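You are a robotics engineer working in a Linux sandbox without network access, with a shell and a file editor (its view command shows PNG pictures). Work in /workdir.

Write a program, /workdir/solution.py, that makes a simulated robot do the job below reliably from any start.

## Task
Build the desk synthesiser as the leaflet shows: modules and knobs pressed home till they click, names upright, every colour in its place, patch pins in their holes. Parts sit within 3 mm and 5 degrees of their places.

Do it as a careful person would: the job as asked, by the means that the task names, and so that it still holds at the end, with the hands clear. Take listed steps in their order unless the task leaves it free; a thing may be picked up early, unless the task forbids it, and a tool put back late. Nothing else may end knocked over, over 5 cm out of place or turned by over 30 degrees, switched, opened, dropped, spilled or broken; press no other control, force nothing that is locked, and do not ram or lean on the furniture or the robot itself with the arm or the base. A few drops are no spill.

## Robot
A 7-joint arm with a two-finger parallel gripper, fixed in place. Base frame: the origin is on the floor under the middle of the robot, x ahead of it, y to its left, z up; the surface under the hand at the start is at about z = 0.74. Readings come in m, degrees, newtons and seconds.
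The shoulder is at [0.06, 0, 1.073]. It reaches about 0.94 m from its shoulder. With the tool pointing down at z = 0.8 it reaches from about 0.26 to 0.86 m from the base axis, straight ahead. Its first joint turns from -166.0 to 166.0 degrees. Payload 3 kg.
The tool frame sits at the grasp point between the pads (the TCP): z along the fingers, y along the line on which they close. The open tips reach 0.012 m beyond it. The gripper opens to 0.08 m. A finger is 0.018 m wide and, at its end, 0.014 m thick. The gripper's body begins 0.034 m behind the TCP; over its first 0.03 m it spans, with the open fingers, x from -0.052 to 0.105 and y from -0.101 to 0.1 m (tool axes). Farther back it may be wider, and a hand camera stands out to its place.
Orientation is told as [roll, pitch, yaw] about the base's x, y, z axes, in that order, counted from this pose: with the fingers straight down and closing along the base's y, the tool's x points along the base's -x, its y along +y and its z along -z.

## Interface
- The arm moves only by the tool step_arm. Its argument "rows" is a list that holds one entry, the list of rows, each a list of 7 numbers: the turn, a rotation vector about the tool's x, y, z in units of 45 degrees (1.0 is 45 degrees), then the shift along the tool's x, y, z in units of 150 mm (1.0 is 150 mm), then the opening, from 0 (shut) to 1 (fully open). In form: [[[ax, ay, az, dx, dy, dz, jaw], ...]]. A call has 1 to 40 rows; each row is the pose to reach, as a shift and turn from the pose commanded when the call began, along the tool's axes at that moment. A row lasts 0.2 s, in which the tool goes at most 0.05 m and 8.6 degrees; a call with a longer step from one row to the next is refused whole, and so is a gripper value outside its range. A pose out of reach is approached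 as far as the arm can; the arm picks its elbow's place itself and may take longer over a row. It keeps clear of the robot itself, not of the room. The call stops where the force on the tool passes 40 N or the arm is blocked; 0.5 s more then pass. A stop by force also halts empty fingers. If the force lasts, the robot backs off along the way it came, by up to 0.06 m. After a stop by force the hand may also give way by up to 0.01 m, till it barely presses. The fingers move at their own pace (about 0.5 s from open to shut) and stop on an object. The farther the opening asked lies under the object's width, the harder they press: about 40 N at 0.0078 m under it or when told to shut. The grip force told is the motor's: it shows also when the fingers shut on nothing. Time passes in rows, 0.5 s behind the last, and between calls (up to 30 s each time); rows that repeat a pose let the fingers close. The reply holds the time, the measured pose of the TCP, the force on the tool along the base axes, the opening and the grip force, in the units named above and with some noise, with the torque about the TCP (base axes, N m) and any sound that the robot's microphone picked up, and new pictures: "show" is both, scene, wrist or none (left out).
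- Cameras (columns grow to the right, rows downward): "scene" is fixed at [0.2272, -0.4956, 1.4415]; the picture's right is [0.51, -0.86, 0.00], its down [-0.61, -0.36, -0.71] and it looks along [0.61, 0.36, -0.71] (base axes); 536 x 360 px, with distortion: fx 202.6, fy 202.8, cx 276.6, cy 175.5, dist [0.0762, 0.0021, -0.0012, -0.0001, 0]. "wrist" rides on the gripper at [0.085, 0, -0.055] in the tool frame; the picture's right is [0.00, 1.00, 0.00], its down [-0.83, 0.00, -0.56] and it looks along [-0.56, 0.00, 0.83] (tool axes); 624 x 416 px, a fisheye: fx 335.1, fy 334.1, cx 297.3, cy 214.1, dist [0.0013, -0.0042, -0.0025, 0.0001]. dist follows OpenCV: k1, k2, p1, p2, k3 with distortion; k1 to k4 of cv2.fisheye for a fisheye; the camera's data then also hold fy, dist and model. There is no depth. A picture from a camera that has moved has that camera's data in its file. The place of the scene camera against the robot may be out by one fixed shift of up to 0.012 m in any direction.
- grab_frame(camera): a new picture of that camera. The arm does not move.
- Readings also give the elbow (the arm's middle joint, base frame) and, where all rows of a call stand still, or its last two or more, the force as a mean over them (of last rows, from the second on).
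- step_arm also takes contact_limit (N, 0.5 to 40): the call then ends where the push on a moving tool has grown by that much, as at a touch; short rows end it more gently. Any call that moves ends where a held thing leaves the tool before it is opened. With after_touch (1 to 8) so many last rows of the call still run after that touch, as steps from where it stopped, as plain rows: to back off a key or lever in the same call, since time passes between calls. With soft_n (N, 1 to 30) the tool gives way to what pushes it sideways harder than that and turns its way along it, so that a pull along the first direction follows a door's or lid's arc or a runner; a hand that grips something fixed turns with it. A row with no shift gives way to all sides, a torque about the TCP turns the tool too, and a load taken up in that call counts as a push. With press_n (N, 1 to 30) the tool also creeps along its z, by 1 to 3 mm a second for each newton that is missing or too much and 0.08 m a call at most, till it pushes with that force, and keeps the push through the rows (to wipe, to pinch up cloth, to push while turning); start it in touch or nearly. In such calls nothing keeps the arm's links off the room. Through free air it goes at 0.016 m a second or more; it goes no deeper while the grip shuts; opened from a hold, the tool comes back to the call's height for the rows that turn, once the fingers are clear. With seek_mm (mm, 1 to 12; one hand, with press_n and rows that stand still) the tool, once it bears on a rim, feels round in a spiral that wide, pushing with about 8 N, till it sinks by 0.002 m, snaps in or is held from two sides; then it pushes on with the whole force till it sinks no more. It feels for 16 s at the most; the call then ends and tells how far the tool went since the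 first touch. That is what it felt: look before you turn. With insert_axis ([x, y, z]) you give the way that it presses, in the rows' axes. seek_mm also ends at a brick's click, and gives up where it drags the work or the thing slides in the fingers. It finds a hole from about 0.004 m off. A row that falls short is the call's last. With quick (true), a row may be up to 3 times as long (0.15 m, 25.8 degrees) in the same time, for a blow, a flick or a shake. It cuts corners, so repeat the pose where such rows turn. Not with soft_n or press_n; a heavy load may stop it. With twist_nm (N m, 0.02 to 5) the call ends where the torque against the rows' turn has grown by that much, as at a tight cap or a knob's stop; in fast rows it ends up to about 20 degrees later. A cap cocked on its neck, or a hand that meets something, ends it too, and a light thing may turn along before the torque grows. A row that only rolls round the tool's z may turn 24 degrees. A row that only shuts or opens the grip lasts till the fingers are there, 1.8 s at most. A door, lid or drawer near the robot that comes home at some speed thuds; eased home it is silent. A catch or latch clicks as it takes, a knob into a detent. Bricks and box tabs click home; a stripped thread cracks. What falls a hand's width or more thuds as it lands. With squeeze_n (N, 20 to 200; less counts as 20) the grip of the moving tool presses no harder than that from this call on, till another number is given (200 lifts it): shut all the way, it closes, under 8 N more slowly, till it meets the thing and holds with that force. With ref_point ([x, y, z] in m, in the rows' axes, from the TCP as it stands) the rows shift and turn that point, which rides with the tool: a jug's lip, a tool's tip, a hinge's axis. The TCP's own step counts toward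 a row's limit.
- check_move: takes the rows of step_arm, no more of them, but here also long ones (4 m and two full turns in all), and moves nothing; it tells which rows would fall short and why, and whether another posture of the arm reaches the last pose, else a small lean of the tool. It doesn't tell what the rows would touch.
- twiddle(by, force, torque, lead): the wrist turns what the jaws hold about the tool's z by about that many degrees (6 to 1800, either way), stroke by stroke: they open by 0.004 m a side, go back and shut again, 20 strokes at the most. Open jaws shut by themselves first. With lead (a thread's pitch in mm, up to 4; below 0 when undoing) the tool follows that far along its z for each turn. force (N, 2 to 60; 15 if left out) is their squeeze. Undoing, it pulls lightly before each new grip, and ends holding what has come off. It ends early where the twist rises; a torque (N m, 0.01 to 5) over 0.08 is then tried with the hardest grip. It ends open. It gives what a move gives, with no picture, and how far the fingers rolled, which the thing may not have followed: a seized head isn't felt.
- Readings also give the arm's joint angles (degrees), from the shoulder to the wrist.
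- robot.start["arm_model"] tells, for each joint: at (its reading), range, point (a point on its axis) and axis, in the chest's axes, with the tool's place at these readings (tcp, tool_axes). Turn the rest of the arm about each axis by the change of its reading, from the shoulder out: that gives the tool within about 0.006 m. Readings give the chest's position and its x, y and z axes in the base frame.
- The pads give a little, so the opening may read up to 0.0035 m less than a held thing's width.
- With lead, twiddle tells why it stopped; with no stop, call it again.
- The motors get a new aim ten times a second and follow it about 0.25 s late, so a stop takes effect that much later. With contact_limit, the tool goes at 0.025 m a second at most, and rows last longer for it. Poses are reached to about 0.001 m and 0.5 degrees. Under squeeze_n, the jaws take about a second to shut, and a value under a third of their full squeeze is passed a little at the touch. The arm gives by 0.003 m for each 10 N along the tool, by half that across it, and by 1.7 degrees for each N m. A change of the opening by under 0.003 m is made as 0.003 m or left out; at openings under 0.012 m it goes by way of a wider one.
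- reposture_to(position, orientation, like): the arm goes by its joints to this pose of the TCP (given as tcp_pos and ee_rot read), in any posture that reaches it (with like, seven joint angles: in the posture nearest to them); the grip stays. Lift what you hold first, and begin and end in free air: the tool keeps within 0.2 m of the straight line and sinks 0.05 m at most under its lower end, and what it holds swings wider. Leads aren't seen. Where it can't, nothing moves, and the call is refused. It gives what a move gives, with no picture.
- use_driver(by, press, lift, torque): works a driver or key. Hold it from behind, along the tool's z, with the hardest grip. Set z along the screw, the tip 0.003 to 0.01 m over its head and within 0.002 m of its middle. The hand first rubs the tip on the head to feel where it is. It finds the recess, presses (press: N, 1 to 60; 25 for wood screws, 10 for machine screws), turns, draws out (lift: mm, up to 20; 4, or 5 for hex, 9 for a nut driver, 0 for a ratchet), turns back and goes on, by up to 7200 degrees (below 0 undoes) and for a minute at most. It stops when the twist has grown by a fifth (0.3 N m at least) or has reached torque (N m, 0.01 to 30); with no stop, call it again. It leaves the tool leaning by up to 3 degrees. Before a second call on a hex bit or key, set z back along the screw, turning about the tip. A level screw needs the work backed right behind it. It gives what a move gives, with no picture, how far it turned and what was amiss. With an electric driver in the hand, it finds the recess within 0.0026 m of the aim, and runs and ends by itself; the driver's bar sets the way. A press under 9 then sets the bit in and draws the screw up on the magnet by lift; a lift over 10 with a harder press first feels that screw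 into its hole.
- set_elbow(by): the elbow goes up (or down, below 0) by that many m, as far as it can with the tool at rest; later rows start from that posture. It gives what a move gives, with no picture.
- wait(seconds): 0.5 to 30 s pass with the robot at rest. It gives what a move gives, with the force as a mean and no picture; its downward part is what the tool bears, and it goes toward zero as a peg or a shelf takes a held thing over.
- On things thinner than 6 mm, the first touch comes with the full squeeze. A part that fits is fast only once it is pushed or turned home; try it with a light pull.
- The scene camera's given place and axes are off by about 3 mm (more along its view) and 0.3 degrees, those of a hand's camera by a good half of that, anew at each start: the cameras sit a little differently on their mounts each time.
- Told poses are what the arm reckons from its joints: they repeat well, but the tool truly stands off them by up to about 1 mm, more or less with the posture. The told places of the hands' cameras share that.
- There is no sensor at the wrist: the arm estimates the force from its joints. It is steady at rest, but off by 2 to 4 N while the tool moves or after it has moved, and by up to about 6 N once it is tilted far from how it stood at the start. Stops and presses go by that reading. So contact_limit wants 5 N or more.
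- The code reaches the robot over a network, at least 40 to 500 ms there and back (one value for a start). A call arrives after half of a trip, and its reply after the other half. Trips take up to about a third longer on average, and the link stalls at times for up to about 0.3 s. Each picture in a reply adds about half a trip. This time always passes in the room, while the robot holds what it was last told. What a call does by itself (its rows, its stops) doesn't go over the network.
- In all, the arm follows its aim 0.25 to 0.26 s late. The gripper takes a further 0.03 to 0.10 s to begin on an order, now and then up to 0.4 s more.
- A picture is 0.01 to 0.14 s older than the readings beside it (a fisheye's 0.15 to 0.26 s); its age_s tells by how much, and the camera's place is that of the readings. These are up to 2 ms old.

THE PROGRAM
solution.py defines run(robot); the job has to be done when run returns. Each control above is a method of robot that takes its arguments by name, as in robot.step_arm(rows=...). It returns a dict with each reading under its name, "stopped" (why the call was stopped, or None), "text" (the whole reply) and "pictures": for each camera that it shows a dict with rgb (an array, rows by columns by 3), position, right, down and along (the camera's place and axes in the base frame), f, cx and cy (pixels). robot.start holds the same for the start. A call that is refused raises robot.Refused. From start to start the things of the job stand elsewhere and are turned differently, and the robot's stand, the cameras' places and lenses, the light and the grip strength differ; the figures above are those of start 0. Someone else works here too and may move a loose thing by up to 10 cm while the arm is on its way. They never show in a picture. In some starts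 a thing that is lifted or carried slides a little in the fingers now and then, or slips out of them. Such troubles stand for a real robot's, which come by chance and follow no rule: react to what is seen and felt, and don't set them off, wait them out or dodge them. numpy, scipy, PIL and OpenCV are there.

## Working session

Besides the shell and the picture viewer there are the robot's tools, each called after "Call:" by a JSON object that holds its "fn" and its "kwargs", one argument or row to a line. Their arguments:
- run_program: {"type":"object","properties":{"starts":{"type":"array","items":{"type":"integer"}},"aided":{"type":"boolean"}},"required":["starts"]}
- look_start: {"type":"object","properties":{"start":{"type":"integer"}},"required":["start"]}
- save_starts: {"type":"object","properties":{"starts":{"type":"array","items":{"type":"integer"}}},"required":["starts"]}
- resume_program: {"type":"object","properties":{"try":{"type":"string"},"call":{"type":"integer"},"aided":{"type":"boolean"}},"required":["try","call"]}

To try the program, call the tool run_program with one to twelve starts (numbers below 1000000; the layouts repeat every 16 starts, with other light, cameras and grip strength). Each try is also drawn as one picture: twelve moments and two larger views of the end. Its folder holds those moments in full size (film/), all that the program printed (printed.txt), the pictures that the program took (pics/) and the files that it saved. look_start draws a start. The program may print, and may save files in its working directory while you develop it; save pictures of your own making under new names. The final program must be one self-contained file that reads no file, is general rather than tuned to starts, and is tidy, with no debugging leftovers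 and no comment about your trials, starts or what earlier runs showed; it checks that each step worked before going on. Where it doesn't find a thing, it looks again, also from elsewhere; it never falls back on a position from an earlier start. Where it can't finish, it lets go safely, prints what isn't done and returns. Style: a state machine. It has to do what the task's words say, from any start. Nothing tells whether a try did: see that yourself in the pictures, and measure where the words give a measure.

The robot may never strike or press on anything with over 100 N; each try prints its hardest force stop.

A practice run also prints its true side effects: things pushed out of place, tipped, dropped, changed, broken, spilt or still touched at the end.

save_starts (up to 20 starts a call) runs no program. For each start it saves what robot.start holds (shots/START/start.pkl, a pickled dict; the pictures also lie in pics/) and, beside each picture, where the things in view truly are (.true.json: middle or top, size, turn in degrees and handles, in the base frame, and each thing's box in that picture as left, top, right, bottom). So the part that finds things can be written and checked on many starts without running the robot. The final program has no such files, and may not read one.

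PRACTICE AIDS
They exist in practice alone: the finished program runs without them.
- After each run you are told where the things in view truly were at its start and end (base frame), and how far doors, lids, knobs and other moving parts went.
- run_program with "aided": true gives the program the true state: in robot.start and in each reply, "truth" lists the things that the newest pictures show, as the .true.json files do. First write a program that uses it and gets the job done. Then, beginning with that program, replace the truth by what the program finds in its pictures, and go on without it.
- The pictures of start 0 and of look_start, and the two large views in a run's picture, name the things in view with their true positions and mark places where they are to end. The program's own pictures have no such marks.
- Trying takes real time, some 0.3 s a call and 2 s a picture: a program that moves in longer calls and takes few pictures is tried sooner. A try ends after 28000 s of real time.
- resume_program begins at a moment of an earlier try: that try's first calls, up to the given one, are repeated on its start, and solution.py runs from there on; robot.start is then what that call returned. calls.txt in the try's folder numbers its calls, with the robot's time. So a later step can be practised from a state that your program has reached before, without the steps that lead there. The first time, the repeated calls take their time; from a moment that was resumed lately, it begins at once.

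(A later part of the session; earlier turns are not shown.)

```bash
cd /workdir && cat src/40_room* src/45_plan*
```

```text
# ---------------------------------------------------------------------------------- the room

AREA = Frame(0.45, 0.10, DESK, 0.0)
AREA_HALF = np.array([0.70, 0.95])


def texture_agreement(views, greys, z, step):
    """For each cell of the area, how well the views agree on its texture at the height z, and how many."""
    x, y = plan_axes(AREA_HALF, step)
    total, squares, count = np.zeros((3, len(y), len(x)), np.float32)
    for view, grey in zip(views, greys):
        height = view.position[2] - DESK
        aim = (view.on_level(view.middle - (0, 30), DESK) + view.position)[:2] / 2 - AREA.row[:2]
        columns, rows = (np.flatnonzero(np.abs(axis - at) < 1.1 * height) for axis, at in zip((x, y), aim))
        if min(len(columns), len(rows)) < 9 or z > DESK + 0.65 * height:
            continue
        window = np.s_[rows[0]:rows[-1] + 1, columns[0]:columns[-1] + 1]
        pixels = view.project(lattice(AREA.y + y[rows], AREA.x + x[columns], z)[:, [1, 0, 2]])
        pixels = pixels.reshape(len(rows), len(columns), 2)
        plan = sample(grey, pixels)
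        plan -= cv2.blur(plan, (7, 7))
        seen = cv2.erode(sample(view.clear, pixels, cv2.INTER_NEAREST), np.ones((7, 7)))
        plan *= seen / np.sqrt(cv2.blur(plan * plan, (7, 7)) + 1e-5)
        total[window] += plan
        squares[window] += plan * plan
        count[window] += seen
    return cv2.blur((total ** 2 - squares) / (count * (count - 1) + 5), (7, 7)), count


def sweep_levels(views, step):
    """Stereo on level planes: for each cell, the best agreement, its number of views and its height."""
    greys = [cv2.GaussianBlur(view.log.mean(2), (0, 0), 0.35 * step * view.focal[0] / (view.position[2] - DESK))
             for view in views]
    best = [-np.inf]
    for z in DESK + np.append(np.arange(-0.06, 0.14, 0.005), np.arange(0.14, 0.32, 0.01)):
        agreement, count = texture_agreement(views, greys, z, step)
        best = np.where(agreement > best[0], [agreement, count, np.full(count.shape, z)], best)
    return best


def colour_spread(views, heights, step):
    """For each cell of the area, how far the views differ on its colour at these heights."""
    x, y = plan_axes(AREA_HALF, step)
    points = np.dstack([*np.meshgrid(AREA.x + x, AREA.y + y), heights])
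    total, squares, count = 0.0, 0.0, 1e-6
    for view in views:
        seen = view.sees(points)[..., None]
        colours = sample(view.log, view.project(points)) * seen
        total, squares, count = total + colours, squares + colours ** 2, count + seen
    return np.sqrt(np.abs(squares - total ** 2 / count) / np.maximum(count - 1, 1)).mean(-1)


def disc(cells):
    return cv2.getStructuringElement(cv2.MORPH_ELLIPSE, (2 * cells + 1,) * 2)


def cells_of(points, step):
    """Column and row, with fractions, of these points in a map of the area."""
    return (np.asarray(points)[..., :2] - AREA.row[:2] + step * np.round(AREA_HALF / step)) / step


def look_up(image, points, step):
    cells = np.clip(np.rint(cells_of(points, step)).astype(int), 0, np.array(image.shape[1::-1]) - 1)
    return image[cells[..., 1], cells[..., 0]]


def fill(image, points, step, value):
    hull = cv2.convexHull(np.rint(16 * cells_of(points, step)).astype(np.int32))
    cv2.fillConvexPoly(image, hull, value, shift=4)


class Room:
    """What is known of the desk, the furniture round it and the things on it."""

    COARSE = 0.004

    def __init__(self):
        shape = [len(axis) for axis in plan_axes(AREA_HALF, self.COARSE)][::-1]
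        self.desk = np.ones(shape, np.uint8)
        self.furniture = np.full(shape, DESK, np.float32)
        self.case = None
        self.tray = None
        self.loose = []
        self.fitted = []
        self.berths = []

    def chart(self, views):
        """Finds the desk top and what stands higher round it."""
        agreement, witnesses, level = sweep_levels(views, self.COARSE)
        sure = agreement > 0.25
        bare, desk = (cv2.morphologyEx(np.uint8(sure & (level > DESK - 0.012) & (level < DESK + rise)),
                                       cv2.MORPH_OPEN, disc(2)) for rise in (0.012, 0.056))
        for _, corners in self.ground_tops():
            fill(bare, corners, self.COARSE, 1)
        labels, _ = ndimage.label(cv2.morphologyEx(desk | bare, cv2.MORPH_CLOSE, disc(12)))
        self.desk = np.uint8(ndimage.binary_fill_holes(labels == look_up(labels, self.case.at(), self.COARSE)))
        high = sure & (level > DESK + 0.02) & (colour_spread(views, level, self.COARSE) < 0.2)
        high &= (self.desk == 0) | (witnesses >= 5) | (level < DESK + 0.12)
        labels, _ = ndimage.label(cv2.morphologyEx(np.uint8(high), cv2.MORPH_OPEN, disc(1)))
        high &= (labels > 0) & (np.bincount(labels.ravel())[labels] >= 40)
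        heights = cv2.medianBlur(np.float32(np.where(high, level, DESK)), 3)
        heights = cv2.morphologyEx(heights, cv2.MORPH_CLOSE, disc(10))
        self.furniture = np.where(cv2.morphologyEx(bare, cv2.MORPH_CLOSE, disc(12)), np.float32(DESK), heights)
        self.fill_out_tops()
        for part in self.loose:
            self.clear_round(part)

    def fill_out_tops(self):
        """Closes the notches in the flat tops beside the desk, whose plain stretches go unseen."""
        tall = self.furniture > DESK + 0.06
        labels, count = ndimage.label(cv2.dilate(np.uint8(tall), disc(20)))
        for label in range(1, count + 1):
            thing = tall & (labels == label)
            height = np.median(self.furniture[thing])
            top = cv2.morphologyEx(np.uint8(thing & (np.abs(self.furniture - height) < 0.012)), cv2.MORPH_OPEN, disc(1))
            if top.any():
                hull = cv2.fillConvexPoly(top, cv2.convexHull(cv2.findNonZero(top)), 1) > 0
                hull &= (self.desk == 0) | (self.desk[hull].mean() < 0.25)
                self.furniture[hull] = np.maximum(self.furniture[hull], height)

    def clear_round(self, part):
        """Takes a part off the chart, on which it would pass for furniture."""
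        half = MODULE_HALF[::-1] + 0.045 if part.kind == 'module' else (0.02, 0.02)
        round_part = np.zeros_like(self.desk)
        fill(round_part, part.frame.box(half), self.COARSE, 1)
        self.furniture[(round_part > 0) & (self.furniture < part.centre[2] + 0.035)] = DESK

    def take(self, part):
        """Takes a lifted part off the list, and remembers where a module has lain well."""
        self.loose.remove(part)
        if part.kind == 'module' and part.slant < 8.0 and part.foot < RIM + 0.002:
            self.berths.append(part.levelled())

    def on_desk(self, point, beyond):
        """Whether the point lies on the desk or no farther than this beyond it."""
        return bool(look_up(cv2.dilate(self.desk, disc(round(beyond / self.COARSE))), point, self.COARSE))

    def ground_tops(self):
        tops = []
        if self.case:
            tops += [(MODULE_PANEL, self.case.box((0.116, CASE_HALF[1]), -0.052)),
                     (PATCH_PANEL, self.case.box(CASE_HALF))]
            tops += [(DESK + 0.044, self.case.box((0.006, CASE_HALF[1] + 0.001), x)) for x in (-0.174, 0.174)]
        if self.tray:
            middle = TRAY_HALF - RIM_WIDTH / 2
            tops += [(BOARD, self.tray.box(TRAY_HALF)), (BLOCK, self.tray.box(BLOCK_HALF, 0, BLOCK_Y))]
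            for side in (-1, 1):
                tops += [(RIM, self.tray.box((RIM_WIDTH / 2, TRAY_HALF[1]), side * middle[0])),
                         (RIM, self.tray.box((TRAY_HALF[0], RIM_WIDTH / 2), 0, side * middle[1]))]
        return tops

    def tops(self, without=None):
        parts = [part for part in self.loose if part is not without]
        parts += [seat.part(self.case) for seat in self.fitted]
        return self.ground_tops() + [slab for part in parts for slab in part.slabs()]

    def ground_under(self, point):
        """The height of the desk, tray or case at this point."""
        return max([DESK] + [z for z, corners in self.ground_tops() if cv2.pointPolygonTest(
            np.float32(corners[:, :2]), (float(point[0]), float(point[1])), False) >= 0])

    def hole_at(self, point):
        """Whether the block or the patch panel has a hole under this point."""
        return any(np.linalg.norm(frame.local(point) - holes, axis=1).min() < 0.003
                   for frame, holes in ((self.tray, BLOCK_HOLES), (self.case, HOLES)))

    def block_homes(self, pin):
        """The pin as it would stand in each of the block's free holes."""
        homes = [replace(pin, centre=self.tray.at(*hole, BLOCK + LENGTH['pin'] / 2), axis=-UP) for hole in BLOCK_HOLES]
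        return [home for home in homes if all(np.linalg.norm(home.centre - part.centre) > 0.025 for part in self.loose)]


def prism(corners, spans, step):
    """Points along a line in the tool's x and z, drawn out over these spans of its y."""
    corners = np.array(corners)
    edge = np.concatenate([np.linspace(a, b, 1 + math.ceil(np.linalg.norm(b - a) / step))
                           for a, b in zip(corners, corners[1:])])
    across = np.concatenate([np.linspace(a, b, 1 + math.ceil(abs(b - a) / step)) for a, b in spans])
    return np.array([(x, y, z) for x, z in edge for y in across])


def finger_points(opening, width):
    """Points of the pads and of the fingers above them, all the way from opening in to width."""
    def both(inner, outer):
        return [(side * (width / 2 + inner), side * (opening / 2 + outer)) for side in (-1, 1)]

    pads = prism([(-0.009, -0.008), (-0.009, 0.012), (0.009, 0.012), (0.009, -0.008)], both(0.0, 0.014), 0.002)
    shanks = [prism([(-0.010, top), (-0.010, end), (0.010, end), (0.010, top)], both(0.004, outer), 0.004)
              for top, end, outer in ((-0.018, -0.011, 0.020), (-0.034, -0.018, 0.027))]
    return pads, np.concatenate(shanks)


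def lowest_edges(axes):
    """For each turn of the tool, the way from the TCP to the middle of the fingertips' lowest edge."""
    return 0.012 * axes[:, :, 2] - 0.009 * np.sign(axes[:, 2, :1].round(1)) * axes[:, :, 0]


BODY = np.concatenate([
    prism([(-0.030, -0.075), (-0.020, -0.034), (0.020, -0.034), (0.030, -0.075)], [(-0.102, 0.102)], 0.008),
    prism([(-0.052, -0.083), (-0.052, -0.047), (-0.025, -0.047)], [(-0.014, 0.014)], 0.007),
    prism([(0.030, -0.090), (0.080, -0.068), (0.097, -0.051), (0.116, -0.071)], [(-0.014, 0.014)], 0.007)])
FLANGE = np.concatenate([
    prism([(-0.030, -0.10), (0.030, -0.10)], [(-0.102, 0.102)], 0.015),
    prism([(-0.055, -0.19), (-0.055, -0.11), (0.055, -0.11), (0.055, -0.19)], [(-0.07, 0.07)], 0.02)])


class Relief:
    """A height map of the room, to tell how low the hand may go."""

    FINE = 0.001

    def __init__(self, room, without=None):
        size = [len(axis) for axis in plan_axes(AREA_HALF, self.FINE)]
        self.heights = cv2.resize(room.furniture, size, interpolation=cv2.INTER_NEAREST)
        for z, corners in sorted(room.tops(without), key=lambda top: top[0]):
            fill(self.heights, corners, self.FINE, float(z))
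        self.desk = room.desk
        self.widened = {}

    def height(self, points, margin):
        """The highest thing within the margin of each point."""
        step = self.FINE if margin < 0.005 else Room.COARSE
        if margin not in self.widened:
            heights = self.heights if margin < 0.005 else cv2.dilate(self.heights, np.ones((5, 5)))[::4, ::4]
            self.widened[margin] = cv2.dilate(heights, disc(int(margin / step)))
        return look_up(self.widened[margin], points, step)

    def floor(self, places, axes, points, margin):
        """For each tool pose, the height of the tool at which one of these points would touch."""
        lows = []
        for first in range(0, len(places), 200):
            offsets = points @ axes[first:first + 200].transpose(0, 2, 1)
            lows.append((self.height(places[first:first + 200, None] + offsets, margin) - offsets[..., 2]).max(1))
        return np.concatenate(lows)

    def lowest(self, places, axes, opening, width, margin):
        """The least height of the tool that keeps the hand clear, the pads by this margin."""
        pads, shanks = finger_points(opening, width)
        return np.max([self.floor(places, axes, pads, margin) + 0.0007,
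                       self.floor(places, axes, shanks, 0.002) + 0.002,
                       self.floor(places, axes, BODY, 0.005) + 0.002,
                       self.floor(places, axes, FLANGE, 0.008) + 0.01], 0)

    def doubt(self, places, axes):
        """For each tool pose, the share of the hand that is low and neither over nor before the desk."""
        points = places[:, None] + np.concatenate([BODY[::7], FLANGE]) @ axes.transpose(0, 2, 1)
        known = np.any([look_up(self.desk, outward * points, Room.COARSE) for outward in (1.0, 1.2, 1.5)], 0)
        return ((points[..., 2] < DESK + 0.16) & ~known).mean(1)

    def headroom(self, links):
        """For each posture's links, how far the wrist and the forearm stay over everything."""
        return (links[..., 2] - LINK_RADIUS - self.height(links, 0.048)).min(1)


# ---------------------------------------------------------------------------------- planning

TILTS = np.array([-32, -24, -16, -8, 0, 8, 16, 24, 32, 40, 45, 50], float)
TILT_RANGE = (-47.0, 59.0)
LEAST_HOLD = 0.15
SPARE_DEGREES = 7.0
PIN_SHORTFALL = 0.004


@dataclass(eq=False)
class Seat:
    """A place in the case's frame and the part that belongs there."""
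    name: str
    kind: str
    colour: str
    x: float
    y: float
    base: 'Seat' = None
    tries: int = 0

    def part(self, case):
        """The part as it sits when it is home."""
        z = {'module': MODULE_PANEL, 'knob': MODULE_PANEL + 0.0024 + LENGTH['knob'] / 2,
             'pin': PATCH_PANEL + LENGTH['pin'] / 2}[self.kind]
        place = (self.kind, self.colour, case.at(self.x, self.y, z), -UP)
        return Module(*place, name=heading(case.yaw + 90.0)) if self.kind == 'module' else Part(*place)


@dataclass
class Grasp:
    """A tool pose on a part; once it is held, offset tells how far off that pose the fingers closed."""
    pose: Pose
    opening: float
    width: float
    part: Part
    value: float
    offset: np.ndarray = None

    @cached_property
    def centre(self):
        """The part's centre in the tool's frame."""
        return (self.part.centre - self.pose.place) @ self.pose.axes

    @cached_property
    def axis(self):
        """The part's axis in the tool's frame."""
        return self.part.axis @ self.pose.axes

    @property
    def lean(self):
        """The tilt of the tool at which the part's axis points straight down."""
        return -math.degrees(math.atan2(self.axis[0], self.axis[2]))


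def hold(part, places, axes, endwise):
    """How well the pads would cover the part, from 0 to 1, for each tool pose."""
    if part.kind == 'module':
        stations = -np.linspace(0.002, TAB_HEIGHT, 14)
    else:
        stations = np.arange(0.0005 - LENGTH[part.kind] / 2, LENGTH[part.kind] / 2, 0.001)
    x, _, z = np.moveaxis((part.centre + np.outer(stations, part.axis) - places[:, None]) @ axes, -1, 0)
    depth = np.minimum(0.009 - np.abs(x), np.minimum(0.012 - z, z + 0.008))
    if endwise and part.kind != 'module':
        return 0.6 * ramp(depth.min(1), 0.0005, 0.005)
    return np.minimum(1.0, np.clip(depth, 0, 0.004).sum(1) / 0.048) * (0.6 if endwise else 1.0)


def tab_grips(module, tilts):
    """The ways to close on a module's tab, across it or end to end."""
    ways = []
    for turn, endwise in ((0, False), (180, False), (90, True), (270, True)):
        closing = module.axes @ heading(turn)
        yaw, square, bank = tool_angles(np.column_stack([np.cross(closing, module.axis), closing, module.axis]))
        least, most = (-88, 88) if endwise else (-32, 50)
        leans = np.append(tilts - square, 0.0)
        leans = leans[(leans >= least) & (leans <= most) & (np.abs(square + leans) < 55)]
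        if abs(bank) < 40 and module.slant < 97:
            ways.append((lattice(yaw, square + leans, bank), 2 * TAB_HALF[int(endwise)],
                         module.centre - 0.003 * module.axis, endwise))
    return ways


def grips(part, skew, tilts):
    """The ways to close on a part: the tool's angles, the width, where the tips end, whether end to end."""
    if part.kind == 'module':
        return tab_grips(part, tilts)
    base = np.append(part.centre[:2], part.foot + (0.004 if part.standing else 0.0007))
    if part.standing:
        return [(lattice(np.arange(0, 360, 15), tilts, 0.0), 2 * RADIUS[part.kind], base, False)]
    tip = TIP_LENGTH if part.kind == 'pin' else 0.0
    angles = lattice(part.frame.yaw + skew + np.array([0.0, 180.0]), tilts, 0.0)
    return [(angles, 2 * RADIUS[part.kind], base, False),
            (angles + (90, 0, 0), LENGTH[part.kind] + tip, base + tip / 2 * part.axis * (1, 1, 0), True)]


class Planner:
    """Chooses how to take a part and where to bring it, for one state of the room."""

    def __init__(self, kinematics, room, without=None):
        self.kinematics, self.room = kinematics, room
        self.relief = Relief(room, without)

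    def comfort(self, places, axes):
        """From 0 to 1 with the arm's ease in these poses, less for doubts; -inf where it can't."""
        joints, spare = self.kinematics.posture(places, axes)
        headroom = self.relief.headroom(self.kinematics.links(joints))
        doubt = self.relief.doubt(places, axes)
        ease = ramp(spare, 0, 20) - np.sqrt(ramp(doubt, 0, 0.3)) - ramp(headroom, 0.03, 0.005)
        return np.where((spare > SPARE_DEGREES) & (headroom > 0.005), ease, -np.inf)

    def grasps(self, part, skew=0.0, tilts=TILTS, step=0.0016):
        """The workable grasps of a part; closing jaws square it by the skew."""
        found, module = [], part.kind == 'module'
        upright, normal = module or part.standing, -part.axis if module else UP
        for angles, width, base, endwise in grips(part, skew, tilts):
            squared = replace(part, axis=Rotation.from_euler('z', 0 if endwise else skew, degrees=True).apply(part.axis))
            shifts = np.arange(-0.016, 0.0161, step)
            angles = np.repeat(angles, len(shifts), 0)
            axes = tool_axes(*angles.T)
            x, _, z = (normal @ axes).T
            places = (base + np.resize(shifts, len(axes))[:, None] * np.cross(axes[:, :, 1], normal)
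                      + np.outer(0.009 * np.abs(x) - 0.012 * z, normal))
            ideal = hold(squared, places, axes, endwise).reshape(-1, len(shifts))
            keep = (ideal > np.maximum(LEAST_HOLD, 0.85 * upright * ideal.max(1, keepdims=True))).ravel()
            comfort = np.full(len(keep), -np.inf)
            if keep.any():
                comfort[keep] = self.comfort(places[keep], axes[keep])
            angles, axes, places, comfort = (a[np.isfinite(comfort)] for a in (angles, axes, places, comfort))
            up = heading(angles[:, 0] + 90.0, angles[:, 2] + 90.0)
            lean = np.degrees(np.arccos(np.clip(-axes[:, :, 2] @ normal, -1, 1)))
            for play, bonus in ((0.007 if module and endwise else 0.010, 0.15), (0.005, 0.0)) if len(axes) else ():
                opening = width + play + (0.0 if endwise else 0.00035 * abs(skew))
                lows = [self.relief.lowest(places, axes, opening, width, margin) for margin in (0.001, 0.003)]
                tight, roomy = (places + np.maximum(low - places[:, 2], 0)[:, None] * up / up[:, 2:] for low in lows)
                firm, safe = (hold(squared, raised, axes, endwise) for raised in (tight, roomy))
                off_centre = np.linalg.norm(np.cross(part.centre - tight, axes[:, :, 2]), axis=1)
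                value = (np.sqrt(firm) + np.sqrt(safe) + bonus + 0.5 * comfort - np.abs(angles[:, 1:]) @ (0.003, 0.01)
                         - upright * (10 * off_centre + 0.01 * lean) - 0.02 * abs(skew))
                found += [Grasp(Pose(tight[i], *angles[i]), opening, width, squared, value[i])
                          for i in np.flatnonzero(firm > LEAST_HOLD)]
        return found

    def fitting(self, grasp, home, slack=0.0):
        """The best tool pose that has the held part at its home, and its worth, -inf for none."""
        tilt = np.clip(grasp.lean, *TILT_RANGE)
        if abs(grasp.axis[1]) > 0.2 or abs(grasp.lean - tilt) > slack:
            return None, -np.inf
        yaws = self.room.case.yaw + np.arange(0.0, 360.0, 15.0)
        if home.kind == 'module':
            name = tool_axes(0.0, grasp.lean) @ (grasp.part.name @ grasp.pose.axes)
            yaws = np.array([home.frame.yaw - bearing(name)])
        axes = tool_axes(yaws, tilt)
        places = home.centre - axes @ grasp.centre
        tight, roomy = (places[:, 2] - self.relief.lowest(places, axes, grasp.width + play, grasp.width, margin)
                        for play, margin in ((0.005, 0.002), (0.008, 0.004)))
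        allowed = PIN_SHORTFALL if home.kind == 'pin' else 0.0
        places[:, 2] -= np.clip(tight, -allowed, 0.0)
        worth = 0.5 * self.comfort(places, axes) + 0.5 * ramp(roomy, -0.006, 0.002)
        worth = np.where(tight >= -allowed, worth - 0.0002 * np.abs(wrap(yaws - grasp.pose.yaw)), -np.inf)
        best = worth.argmax()
        return Pose(places[best], yaws[best], tilt), worth[best]

    def direct(self, grasps, home):
        """The best grasp with which the part can go straight home, and the tool's pose there."""
        best, best_value, worths = (None, None), -np.inf, {}
        for grasp in grasps:
            hang = (round(grasp.pose.yaw) if home.kind == 'module' else 0, round(grasp.lean),
                    *np.round(grasp.centre / 0.001))
            if grasp.value + worths.get(hang, 1.0) > best_value:
                pose, worths[hang] = self.fitting(grasp, home)
                if grasp.value + worths[hang] > best_value:
                    best, best_value = (grasp, pose), grasp.value + worths[hang]
        return best

    def touching(self, point, yaw):
        """The easiest tool pose near this yaw that has the shut fingertips on the point."""
        turns, tilts = lattice(np.arange(-180.0, 180.0, 30.0), (0.0, -16.0, 16.0)).T
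        axes = tool_axes(yaw + turns, tilts)
        places = point - lowest_edges(axes)
        best = (self.comfort(places, axes) - 0.02 * np.abs(tilts) - 0.001 * np.abs(turns)).argmax()
        return Pose(places[best], yaw + turns[best], tilts[best])

    def spots(self):
        """Free level places on the tray and on the desk beside it, the roomiest first."""
        room = self.room
        flat = lattice(np.arange(-0.06, 0.25, 0.02), np.arange(-0.12, 0.03, 0.02))
        flat[:, 0] *= np.sign(room.tray.local(room.case.at())[0])
        points = spread(room.tray.row, flat)
        points[:, 2] = [room.ground_under(point) for point in points]
        inland = look_up(cv2.erode(room.desk, disc(12)), points, Room.COARSE) > 0
        points = points[inland & (points[:, 2] < RIM) & (self.relief.height(points, 0.028) < points[:, 2] + 0.001)]
        space = sum(self.relief.height(points, margin) < points[:, 2] + 0.004 for margin in (0.04, 0.06, 0.075))
        reach = np.abs(self.kinematics.radius(points) - 0.55)
        return points[np.argsort(-space - 1.5 * (points[:, 2] > DESK) + 10 * reach)]

    def berthing(self, grasp):
        """Like resting, for a module: level, in a free place where a module has lain before."""
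        options = []
        for berth in self.room.berths:
            if self.relief.height(berth.bulk(), 0.004).max() < berth.foot + 0.002:
                for way in (1, -1):
                    lying = replace(berth, colour=grasp.part.colour, name=way * berth.name)
                    pose, worth = self.fitting(grasp, lying, slack=30.0)
                    if np.isfinite(worth):
                        far = np.linalg.norm(pose.place - grasp.pose.place)
                        options.append((pose, lying, 1.0 - worth + far + abs(grasp.lean - pose.tilt) / 30))
        return min(options, key=lambda option: option[2], default=None)

    def resting(self, grasp):
        """The best tool pose in which to put the held part down for a better grasp; or None.

        Gives the pose, the part as it will lie, and the cost of what is then still to do.
        """
        part = grasp.part
        if part.kind == 'module':
            return self.berthing(grasp)
        tilts = np.arange(-34.0, 51.0, 2.0)
        rises = np.degrees(np.arcsin(np.clip((tool_axes(0.0, tilts) @ grasp.axis)[:, 2], -1, 1)))
        attitudes = [(0.0, 0.5, 28.0), (90.0, 2.0, 3.0)] + [(-90.0, 0.0, 5.0)] * (part.kind == 'knob')
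        costs = np.array([np.where(np.abs(rises - rise) <= slack, cost + np.abs(rises - rise) / 40, np.inf)
                          for rise, cost, slack in attitudes]) + np.abs(tilts) / 400
        attitude, index = np.unravel_index(costs.argmin(), costs.shape)
        spots = self.spots()[:12]
        if not np.isfinite(costs.min()) or not len(spots):
            return None
        rise, below = attitudes[attitude][0], depth_below(part.kind, math.sin(math.radians(rises[index])))
        which, yaws = lattice(np.arange(len(spots)), np.arange(0.0, 360.0, 20.0)).T
        ground, tilts = spots[which.astype(int)], np.full(len(yaws), tilts[index])
        axes = tool_axes(yaws, tilts)
        places = ground + (below + 0.0007) * UP - axes @ grasp.centre
        fall = np.maximum(0, self.relief.lowest(places, axes, grasp.width + 0.008, grasp.width, 0.003) - places[:, 2])
        places[:, 2] += fall
        worth = np.where(fall < 0.006, 0.5 * self.comfort(places, axes) - 100 * fall - 0.03 * which, -np.inf)
        directions = heading(bearing(axes @ grasp.axis), rise)
        centres = ground + (RADIUS[part.kind] if rise == 0 else LENGTH[part.kind] / 2) * UP
        if rise == 0:
            next_places = ground + 0.0165 * UP - 0.005 * directions
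            next_axes, *turned = (tool_axes(bearing(directions) + turn, 50.0) for turn in (180, 172, 188))
            blocked = np.max([self.relief.lowest(next_places, axes, 0.03, 0.012, 0.004) for axes in turned], 0)
            worth += np.maximum(self.comfort(next_places, next_axes), -3) - 100 * np.maximum(blocked - next_places[:, 2], 0)
        best = worth.argmax()
        if not np.isfinite(worth[best]):
            return None
        lying = replace(part, centre=centres[best], axis=directions[best])
        return Pose(places[best], yaws[best], tilts[best]), lying, costs.min()

    def indirect(self, grasps):
        """The best of these grasps with which the part can be put down elsewhere; or None."""
        best, best_value, tried = None, -np.inf, {}
        for grasp in grasps:
            if grasp.value <= best_value or len(tried) >= 12:
                break
            hang = (round(grasp.lean / 4), round(grasp.axis[1]), grasp.width)
            if hang not in tried:
                tried[hang] = self.resting(grasp)
            if tried[hang] and grasp.value - tried[hang][2] > best_value:
                best, best_value = grasp, grasp.value - tried[hang][2]
        return best

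    def nudging(self, part):
        """Where to set the fingertips and how to shift them so that the part lies better; or None."""
        return self.toppling(part) if part.kind == 'module' else self.rolling(part)

    def rolling(self, part):
        """A pose of the shut fingertips on a lying part, and the shift that rolls it into the open."""
        along, crown = float(bearing(part.axis)), part.centre + RADIUS[part.kind] * UP
        way, yaws, tilts, behind = lattice((-90.0, 90.0), (along, along + 180.0), TILTS[np.abs(TILTS) < 35],
                                           np.arange(0.004, 0.0201, 0.002)).T
        sides, axes = heading(along + way), tool_axes(yaws, tilts)
        steps = np.arange(0.0, 0.04, 0.002)
        ahead = part.centre + (RADIUS[part.kind] + steps)[:, None] * sides[:, None]
        open_way = np.cumprod(self.relief.height(ahead, 0.004) < part.foot + 0.005, 1).sum(1) * 0.002
        rolled = np.minimum(behind - 0.002, open_way)
        places, shifts = crown + (0.014 - behind)[:, None] * sides - lowest_edges(axes), 2 * rolled[:, None] * sides
        clear = np.all([self.relief.lowest(places + share * shifts, axes, 0.0, 0.0, 0.001) < places[:, 2]
                        for share in (0.0, 0.5, 1.0)], 0)
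        worth = 100 * rolled + 50 * open_way + 0.5 * self.comfort(places, axes) - 0.01 * np.abs(tilts)
        worth[~clear | (rolled < 0.002)] = -np.inf
        best = worth.argmax()
        return (Pose(places[best], yaws[best], tilts[best]), shifts[best]) if np.isfinite(worth[best]) else None

    def toppling(self, module):
        """A pose of the open fingertips before an overturned module, and the shift that tips it back."""
        along, top = module.frame.yaw, module.bulk()[:, 2].max()
        way = heading(along + 90.0) * math.copysign(1, heading(along + 90.0) @ module.axis)
        yaws, tilts, depths = lattice((along - 90.0, along + 90.0), TILTS[np.abs(TILTS) < 35], (0.012, 0.008)).T
        axes = tool_axes(yaws, tilts)
        places = np.append(module.centre[:2], top) - 0.035 * way - np.outer(depths, UP) - lowest_edges(axes)
        shift = 0.06 * way
        clear = np.all([self.relief.lowest(places + share * shift, axes, FULL_OPENING, FULL_OPENING, 0.002) < places[:, 2]
                        for share in (0.0, 0.25, 0.5, 0.75, 1.0)], 0)
        worth = np.where(clear, 0.5 * self.comfort(places, axes) + 50 * depths - 0.01 * np.abs(tilts), -np.inf)
        best = worth.argmax()
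        return (Pose(places[best], yaws[best], tilts[best]), shift) if np.isfinite(worth[best]) else None
```

```bash
cd /workdir && cat src/50_job*
```

```text
# ----------------------------------------------------------------------------------- the job

MOST_TRIES = 14
ENTRY = {'module': 0.027, 'knob': 0.010, 'pin': 0.013}
CLICK_FORCE = 28.0


def leaflet():
    """The seats in the order in which the leaflet fills them."""
    modules = [Seat(f'{name} module', 'module', colour, x, 0.0) for (name, colour, _), x in zip(MODULES, BAYS)]
    knobs = [Seat(f'{place} knob of the {module.name}', 'knob', colour, module.x, y, module)
             for module, (_, _, colours) in zip(modules, MODULES)
             for place, colour, y in zip(('upper', 'lower'), colours, SHAFTS)]
    pins = [Seat(f'{colour} pin in {hole}', 'pin', colour, *HOLES[4 * 'ABCD'.index(hole[0]) + int(hole[1]) - 1])
            for colour, hole in PINS]
    return modules + knobs + pins


class Job:
    """The state machine: each state does one step, checks it and returns the next state."""

    def __init__(self, robot):
        self.arm, self.room = Arm(robot), Room()
        self.kinematics = self.arm.kinematics
        self.pilot = Pilot(self.arm, self.room)
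        self.eyes = Eyes(self.pilot)
        self.seats = leaflet()
        self.views = []
        self.seat = self.part = self.grasp = self.home = self.goal = None
        self.lost_at = []
        self.failed_grasps = []
        self.seated = False
        self.clicks = self.pops = 0
        self.searches = self.reviews = self.hindrances = 0

    def run(self):
        state = self.find_case
        while state:
            try:
                state = state()
            except Slipped:
                state = self.after_slip
            except Hindered:
                state = self.back_off

    @property
    def open_seats(self):
        return [seat for seat in self.seats if seat not in self.room.fitted]

    @property
    def wanted_modules(self):
        return [seat.colour for seat in self.open_seats if seat.kind == 'module']

    @property
    def click_owed(self):
        """Whether the part in hand has yet to click, or a latch has opened since the last check."""
        return self.arm.clicks < self.clicks + (self.seat.kind != 'pin')

    def overview(self, azimuth, outward):
        """A picture from high over this bearing, with the camera's side toward the robot or away."""
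        target = np.append(self.kinematics.shoulder[:2], DESK) + (0.55 if outward else 0.68) * heading(azimuth)
        yaw, tilt = (azimuth + 180.0, 40.0) if outward else (azimuth, 15.0)
        return self.eyes.picture_from(Pose(sighting(target, yaw, tilt, 0.5), yaw, tilt))

    # Getting to know the room.

    def find_case(self):
        """Looks round till the case is in sight, then charts the desk about it."""
        for azimuth in (25, -10, 60, 95, -45, 130, -80):
            self.views.append(self.overview(azimuth, outward=False))
            score, case = search(self.views[-1:], lambda step: draw_case(step, 0), PATCH_PANEL)[0]
            if score > 0.62:
                break
        else:
            score, case = search(self.views, lambda step: draw_case(step, 0), PATCH_PANEL)[0]
        middle = self.kinematics.azimuth(case.at())
        self.views += [self.overview(middle + turn, outward=False) for turn in (-70, -35, 0, 35)]
        self.views += [self.overview(middle + turn, outward=True) for turn in (52, 17, -17, -52)]
        self.room.case = search(self.views, lambda step: draw_case(step, 0), PATCH_PANEL)[0][1]
        self.room.chart(self.views)
        return self.calibrate

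    def calibrate(self):
        """Measures the case, and the camera's mount with it, on the patch holes from four sides."""
        eyes, room = self.eyes, self.room
        if not (eyes.look_at_case() or eyes.look_at_case((-0.05, 0.05))):
            return self.finish
        middle, views = room.case.at(*HOLES.mean(0)), []
        for turn, tilt, distance in ((170, 10, 0.2), (70, 10, 0.2), (0, 20, 0.26), (-70, 0, 0.18))[::-1]:
            yaws = self.kinematics.azimuth(middle) + turn + np.array([0, -20, 20, -40, 40])
            views += eyes.look(middle, distance, yaws=yaws, tilt=tilt)
        for play in (0.007, 0.002):
            room.case = fit_case(views, room.case, play, eyes.mount) or room.case
        eyes.white = panel_colour(eyes.adjust(views), room.case)
        self.views = eyes.adjust(self.views + views)
        eyes.look_at_case()
        return self.find_parts

    def find_parts(self):
        """Finds the modules, the tray, and the knobs and pins on and round it."""
        eyes, room = self.eyes, self.room
        eyes.find_modules(self.views, self.wanted_modules)
        trays = []
        for score, tray in search(self.views, draw_tray, BOARD)[:5]:
            quality, tray = fit_tray(nearest(self.views, tray.at(), 4) or self.views, replace(tray, z=RIM), 0.006)
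            trays.append((score + 2 * quality - room.case.covers(tray.at(), CASE_HALF + 0.06), tray))
        tray = max(trays, key=lambda item: item[0])[1]
        close = [view for y, side in ((-0.13, 0.09), (0.0, -0.09), (0.13, 0.09))
                 for view in eyes.look(tray.at(0.0, y), 0.29, (-side, side), tray.yaw + BROADSIDE)]
        room.tray = fit_tray(close, tray, 0.003)[1]
        self.views += close
        room.chart(self.views)
        eyes.find_small_parts(close, room.tray, 0.27)
        self.views = []
        return self.choose

    def search_again(self):
        """Looks over the desk for a missing part, from other places each time."""
        self.searches += 1
        eyes, room = self.eyes, self.room
        yaws = 75.0 * self.searches + np.arange(0.0, 360.0, 30.0)
        toward_tray = unit(room.tray.at(z=DESK) - room.case.at(z=DESK))
        row = room.case.at(z=DESK) + np.outer((-0.2, -0.35, 0.0, -0.5, 0.2), toward_tray)
        tray = [room.tray.at(x, y) for x, y in ((0, 0), (0, 0.15), (0, -0.15), (-0.14, 0.08), (-0.14, -0.08))]
        for point in self.lost_at + ([*row, *tray] if self.seat.kind == 'module' else [*tray, *row[::-1]]):
            tilt = 0.0 if self.seat.kind == 'module' and self.searches % 2 else 27.0
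            self.scan(point + 0.03 * heading(130.0 * self.searches), 0.27, 0.17, yaws, tilt)
            if any(part.failures < 3 and self.plain(part) for part in self.candidates()):
                return self.choose
        self.seat.tries += 3
        return self.choose

    @staticmethod
    def plain(part):
        """Whether the part was seen well enough to stop looking for it."""
        return part.kind != 'module' or part.quality > SURE_MODULE_QUALITY

    def scan(self, point, distance, reach, yaws=None, tilt=27.0):
        """Takes a stereo pair of this place and renews what is known of the parts there."""
        views, frame = self.eyes.look(point, distance, (-distance / 4, distance / 4), yaws, tilt), Frame(*point, 0.0)
        if self.seat.kind != 'module':
            self.eyes.find_small_parts(views, frame, reach)
            return views
        self.eyes.find_modules(views, self.wanted_modules, frame, reach + 0.06)
        if not any(self.plain(part) and frame.covers(part.centre, reach + 0.06) for part in self.candidates()):
            self.eyes.find_fallen(views, self.seat.colour, frame, reach)
        return views

    # One part after the other.

    def candidates(self):
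        return [part for part in self.room.loose if (part.kind, part.colour) == (self.seat.kind, self.seat.colour)]

    def choose(self):
        """Takes up the leaflet's next seat and the most promising part for it."""
        ready = [seat for seat in self.open_seats if seat.tries < MOST_TRIES and seat.base not in self.open_seats]
        if not ready:
            return self.review
        self.seat = ready[0]
        parts = [part for part in self.candidates() if part.failures < 5]
        if not parts:
            return self.search_again
        self.part = max(parts, key=lambda part: part.quality - 0.15 * part.failures)
        return self.inspect

    def inspect(self):
        """Looks closely at the chosen part, which may have been moved since it was last seen."""
        self.seat.tries += 1
        known = self.part
        yaws, tilt = 100.0 * known.failures + np.arange(0.0, 360.0, 30.0) if known.failures else None, 27.0
        if known.kind == 'module' and not known.standing:
            yaws = bearing(known.axis) + (-1) ** known.failures * np.array([20, -20, 50, -50, 80, -80, 120, -120, 180])
            tilt -= min(known.slant, 32.0)
        views = self.scan(known.centre, 0.22, 0.06, yaws, tilt)
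        same = [part for part in self.candidates() if part is not known
                and np.linalg.norm(part.centre - known.centre) < 0.04]
        if not same:
            self.room.loose = [part for part in self.room.loose if part is not known]
            if known.kind != 'module':
                self.eyes.find_small_parts(views, known.frame, 0.16)
            return self.choose
        self.part = min(same, key=lambda part: np.linalg.norm(part.centre - known.centre))
        for seat in self.open_seats:
            if self.part.sits_like(seat.part(self.room.case)):
                self.seat = seat
                return self.adopt
        if self.part.kind == 'module' and not self.part.standing:
            return self.inspect if known.standing else self.plan
        if self.part.kind == 'knob':
            self.eyes.find_bore(self.part, views)
        return self.plan if self.part.way_known else self.give_up_part

    def adopt(self):
        """Leaves a part that is found in its seat there, and presses it if it has to click."""
        self.room.loose.remove(self.part)
        self.home, self.seated = self.seat.part(self.room.case), True
        return self.check if self.part.kind == 'pin' else self.press_home

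    def give_up_part(self):
        self.part.failures += 1
        return self.choose

    def plan(self):
        """Chooses a grasp that leads to the seat, or else to a place where the part lies better."""
        part, planner = self.part, Planner(self.kinematics, self.room, self.part)
        module, lying = part.kind == 'module', not part.standing
        grasps = planner.grasps(part)
        if lying and not module and (part.failures or all(grasp.value < 1.2 for grasp in grasps)):
            grasps += [grasp for skew in (-12, 12, -24, 24) for grasp in planner.grasps(part, skew)]
        for grasp in grasps:
            grasp.value -= 0.5 * sum(grasp.pose.resembles(pose) for pose in self.failed_grasps)
        grasps.sort(key=lambda grasp: -grasp.value)
        homes = [] if module and lying else [self.seat.part(self.room.case)]
        if part.kind == 'pin' and lying:
            homes += self.room.block_homes(part)
        for least in (1.3, -np.inf):
            good = [grasp for grasp in grasps if grasp.value > least]
            for self.home in homes:
                self.grasp, self.goal = planner.direct(good, self.home)
                if self.grasp:
                    return self.grip
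            self.home, self.grasp = None, planner.indirect(good)
            if self.grasp:
                return self.grip
            awkward = lying and not any(grasp.value > (0.2 if module else 0.8) for grasp in grasps)
            if awkward and part.failures < 3 and planner.nudging(part):
                return self.nudge
        return self.give_up_part

    def nudge(self):
        """Rolls a hemmed-in knob or pin into the open, or tips an overturned module back."""
        pose, shift = Planner(self.kinematics, self.room, self.part).nudging(self.part)
        self.arm.opening = FULL_OPENING if self.part.kind == 'module' else 0.0
        self.pilot.travel(pose.moved(0.016 * UP))
        self.arm.go(pose.moved(-0.001 * UP), step=0.002, contact_limit=6.0)
        self.arm.ease()
        self.arm.go(self.arm.pose.moved(shift), step=0.003, contact_limit=15.0)
        self.arm.rise(0.03)
        self.part.centre = self.part.centre + shift / 2
        return self.inspect if self.seat.tries < MOST_TRIES else self.choose

    def grip(self):
        """Closes on the part and lifts it, if the fingers get down and find its width."""
        arm, grasp = self.arm, self.grasp
        arm.opening = grasp.opening
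        self.failed_grasps.append(grasp.pose)
        self.pilot.travel(grasp.pose.moved(0.02 * heading(grasp.pose.yaw + 90.0, grasp.pose.bank + 90.0)))
        if arm.feel_to(grasp.pose) < 0.003:
            arm.shut()
            if abs(arm.width + 0.001 - grasp.width) < 0.001 + 0.07 * grasp.width:
                self.failed_grasps.pop()
                self.room.take(self.part)
                grasp.offset = ((self.part.centre - arm.place) @ arm.axes - grasp.centre) * (1, 0, 1)
                arm.held_width = arm.width
                arm.rise(0.018)
                return self.insert if self.home else self.set_down
            arm.open_to(grasp.opening)
        arm.rise(0.03)
        self.part.failures += 1
        return self.inspect if self.seat.tries < MOST_TRIES else self.choose

    def carry_to(self, pose):
        self.pilot.travel(pose, (self.part.bulk() - self.grasp.pose.place) @ self.grasp.pose.axes)

    def release(self):
        self.arm.open_to(self.grasp.width + 0.007)
        self.arm.rise(0.035)

    def as_held(self, pose):
        """The planned pose, corrected for where the fingers have truly closed on the part."""
        return pose.moved(-pose.axes @ self.grasp.offset)

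    def insert(self):
        """Brings the held part into its bay, shaft or hole, and presses what has to click."""
        arm, kind, pose = self.arm, self.part.kind, self.as_held(self.goal)
        self.carry_to(pose.moved((ENTRY[kind] + 0.007) * UP))
        if arm.feel_to(pose.moved(0.0015 * UP)) > 0.004:
            arm.ease()
            arm.press(10.0, rows=3, seek_mm=5)
        if arm.place[2] - pose.place[2] > ENTRY[kind] - 0.004:
            arm.rise(0.015)
            self.part.failures += 1
            return self.set_down
        if kind != 'pin' and self.click_owed:
            arm.press(CLICK_FORCE)
        self.release()
        if not self.room.case.covers(self.home.centre, CASE_HALF):
            return self.left_at(self.home)
        self.seated = False
        return self.press_home if self.click_owed else self.check

    def press_home(self):
        """Presses the part with the shut fingertips till it clicks; after a pop also those near it."""
        arm = self.arm
        parts = [seat.part(self.room.case) for seat in (self.seat, *self.room.fitted) if seat.kind != 'pin']
        parts.sort(key=lambda part: np.linalg.norm(part.centre - self.home.centre))
        arm.shut()
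        for part in parts[:6 if arm.pops > self.pops else 1]:
            if self.click_owed:
                pose = Planner(self.kinematics, self.room).touching(part.crown, arm.pose.yaw)
                self.pilot.travel(pose.moved(0.016 * UP))
                arm.feel_to(pose)
                arm.press(30.0, rows=10)
                arm.rise(0.02)
        return self.check

    def check(self):
        """Looks whether the part is in its place, and where the case now stands."""
        views = self.eyes.look_at_case() or self.eyes.look_at_case((-0.05, 0.05))
        clicked = self.seat.kind != 'pin' and not self.click_owed
        self.clicks, self.pops = self.arm.clicks, self.arm.pops
        if clicked or self.seated or views and self.eyes.in_place(views, self.seat.part(self.room.case)):
            self.room.fitted.append(self.seat)
            self.lost_at = []
        else:
            self.lost_at = [self.home.centre]
            self.scan(self.home.centre, 0.22, 0.12)
        return self.choose

    def set_down(self):
        """Puts the held part down where it suits the next grasp, or else where it came from."""
        resting = Planner(self.kinematics, self.room).resting(self.grasp)
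        pose, part = resting[:2] if resting else (self.grasp.pose, self.part)
        pose = self.as_held(pose)
        self.carry_to(pose.moved(0.012 * UP))
        self.arm.feel_to(pose)
        self.arm.ease()
        self.release()
        if self.home:
            self.eyes.look_at_case()
        return self.left_at(part)

    def left_at(self, part):
        self.part = replace(part, failures=self.part.failures if self.home else 0)
        self.room.loose.append(self.part)
        return self.inspect if self.seat.tries < MOST_TRIES else self.choose

    # Mishaps, and the end.

    def after_slip(self):
        """Looks for the part that has left the fingers, a little way back along their path."""
        back = (self.grasp.pose.place - self.arm.place)[:2]
        under = np.append(self.arm.place[:2] + unit(back) * min(0.07, np.linalg.norm(back)), DESK)
        self.lost_at = [under]
        self.arm.rise(0.04)
        self.arm.rest(8)
        self.scan(under, 0.27, 0.17)
        return self.choose

    def back_off(self):
        """Frees the hand after a move that failed, puts down what it holds and tries anew."""
        self.hindrances += 1
        if self.hindrances > 12:
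            return self.finish
        self.arm.rise(0.04)
        if self.arm.held_width:
            return self.set_down
        if self.seat is None:
            return self.find_case
        self.seat.tries += 1
        return self.give_up_part if self.part else self.choose

    def review(self):
        """Looks over the finished work once more, and goes back to what is not in its place."""
        self.reviews += 1
        views = self.eyes.look_at_case((-0.05, 0.05))
        amiss = [seat for seat in self.room.fitted if views and seat.kind == 'pin'
                 and not self.eyes.in_place(views, seat.part(self.room.case))]
        self.room.fitted = [seat for seat in self.room.fitted if seat not in amiss]
        return self.choose if amiss and self.reviews < 3 else self.finish

    def finish(self):
        """Leaves the hand open and clear of the desk, and tells what is not done."""
        for seat in self.open_seats:
            print(f'Not done: the {seat.name}.')
        try:
            if self.arm.held_width:
                self.arm.feel_to(self.arm.pose.at_height(DESK + 0.012))
            self.arm.open_to(self.arm.width + 0.01)
            self.arm.go(self.arm.pose.at_height(max(self.arm.place[2], DESK + 0.25)))
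        except (Slipped, Hindered):
            print('The hand could not be drawn back.')


def run(robot):
    Job(robot).run()
```

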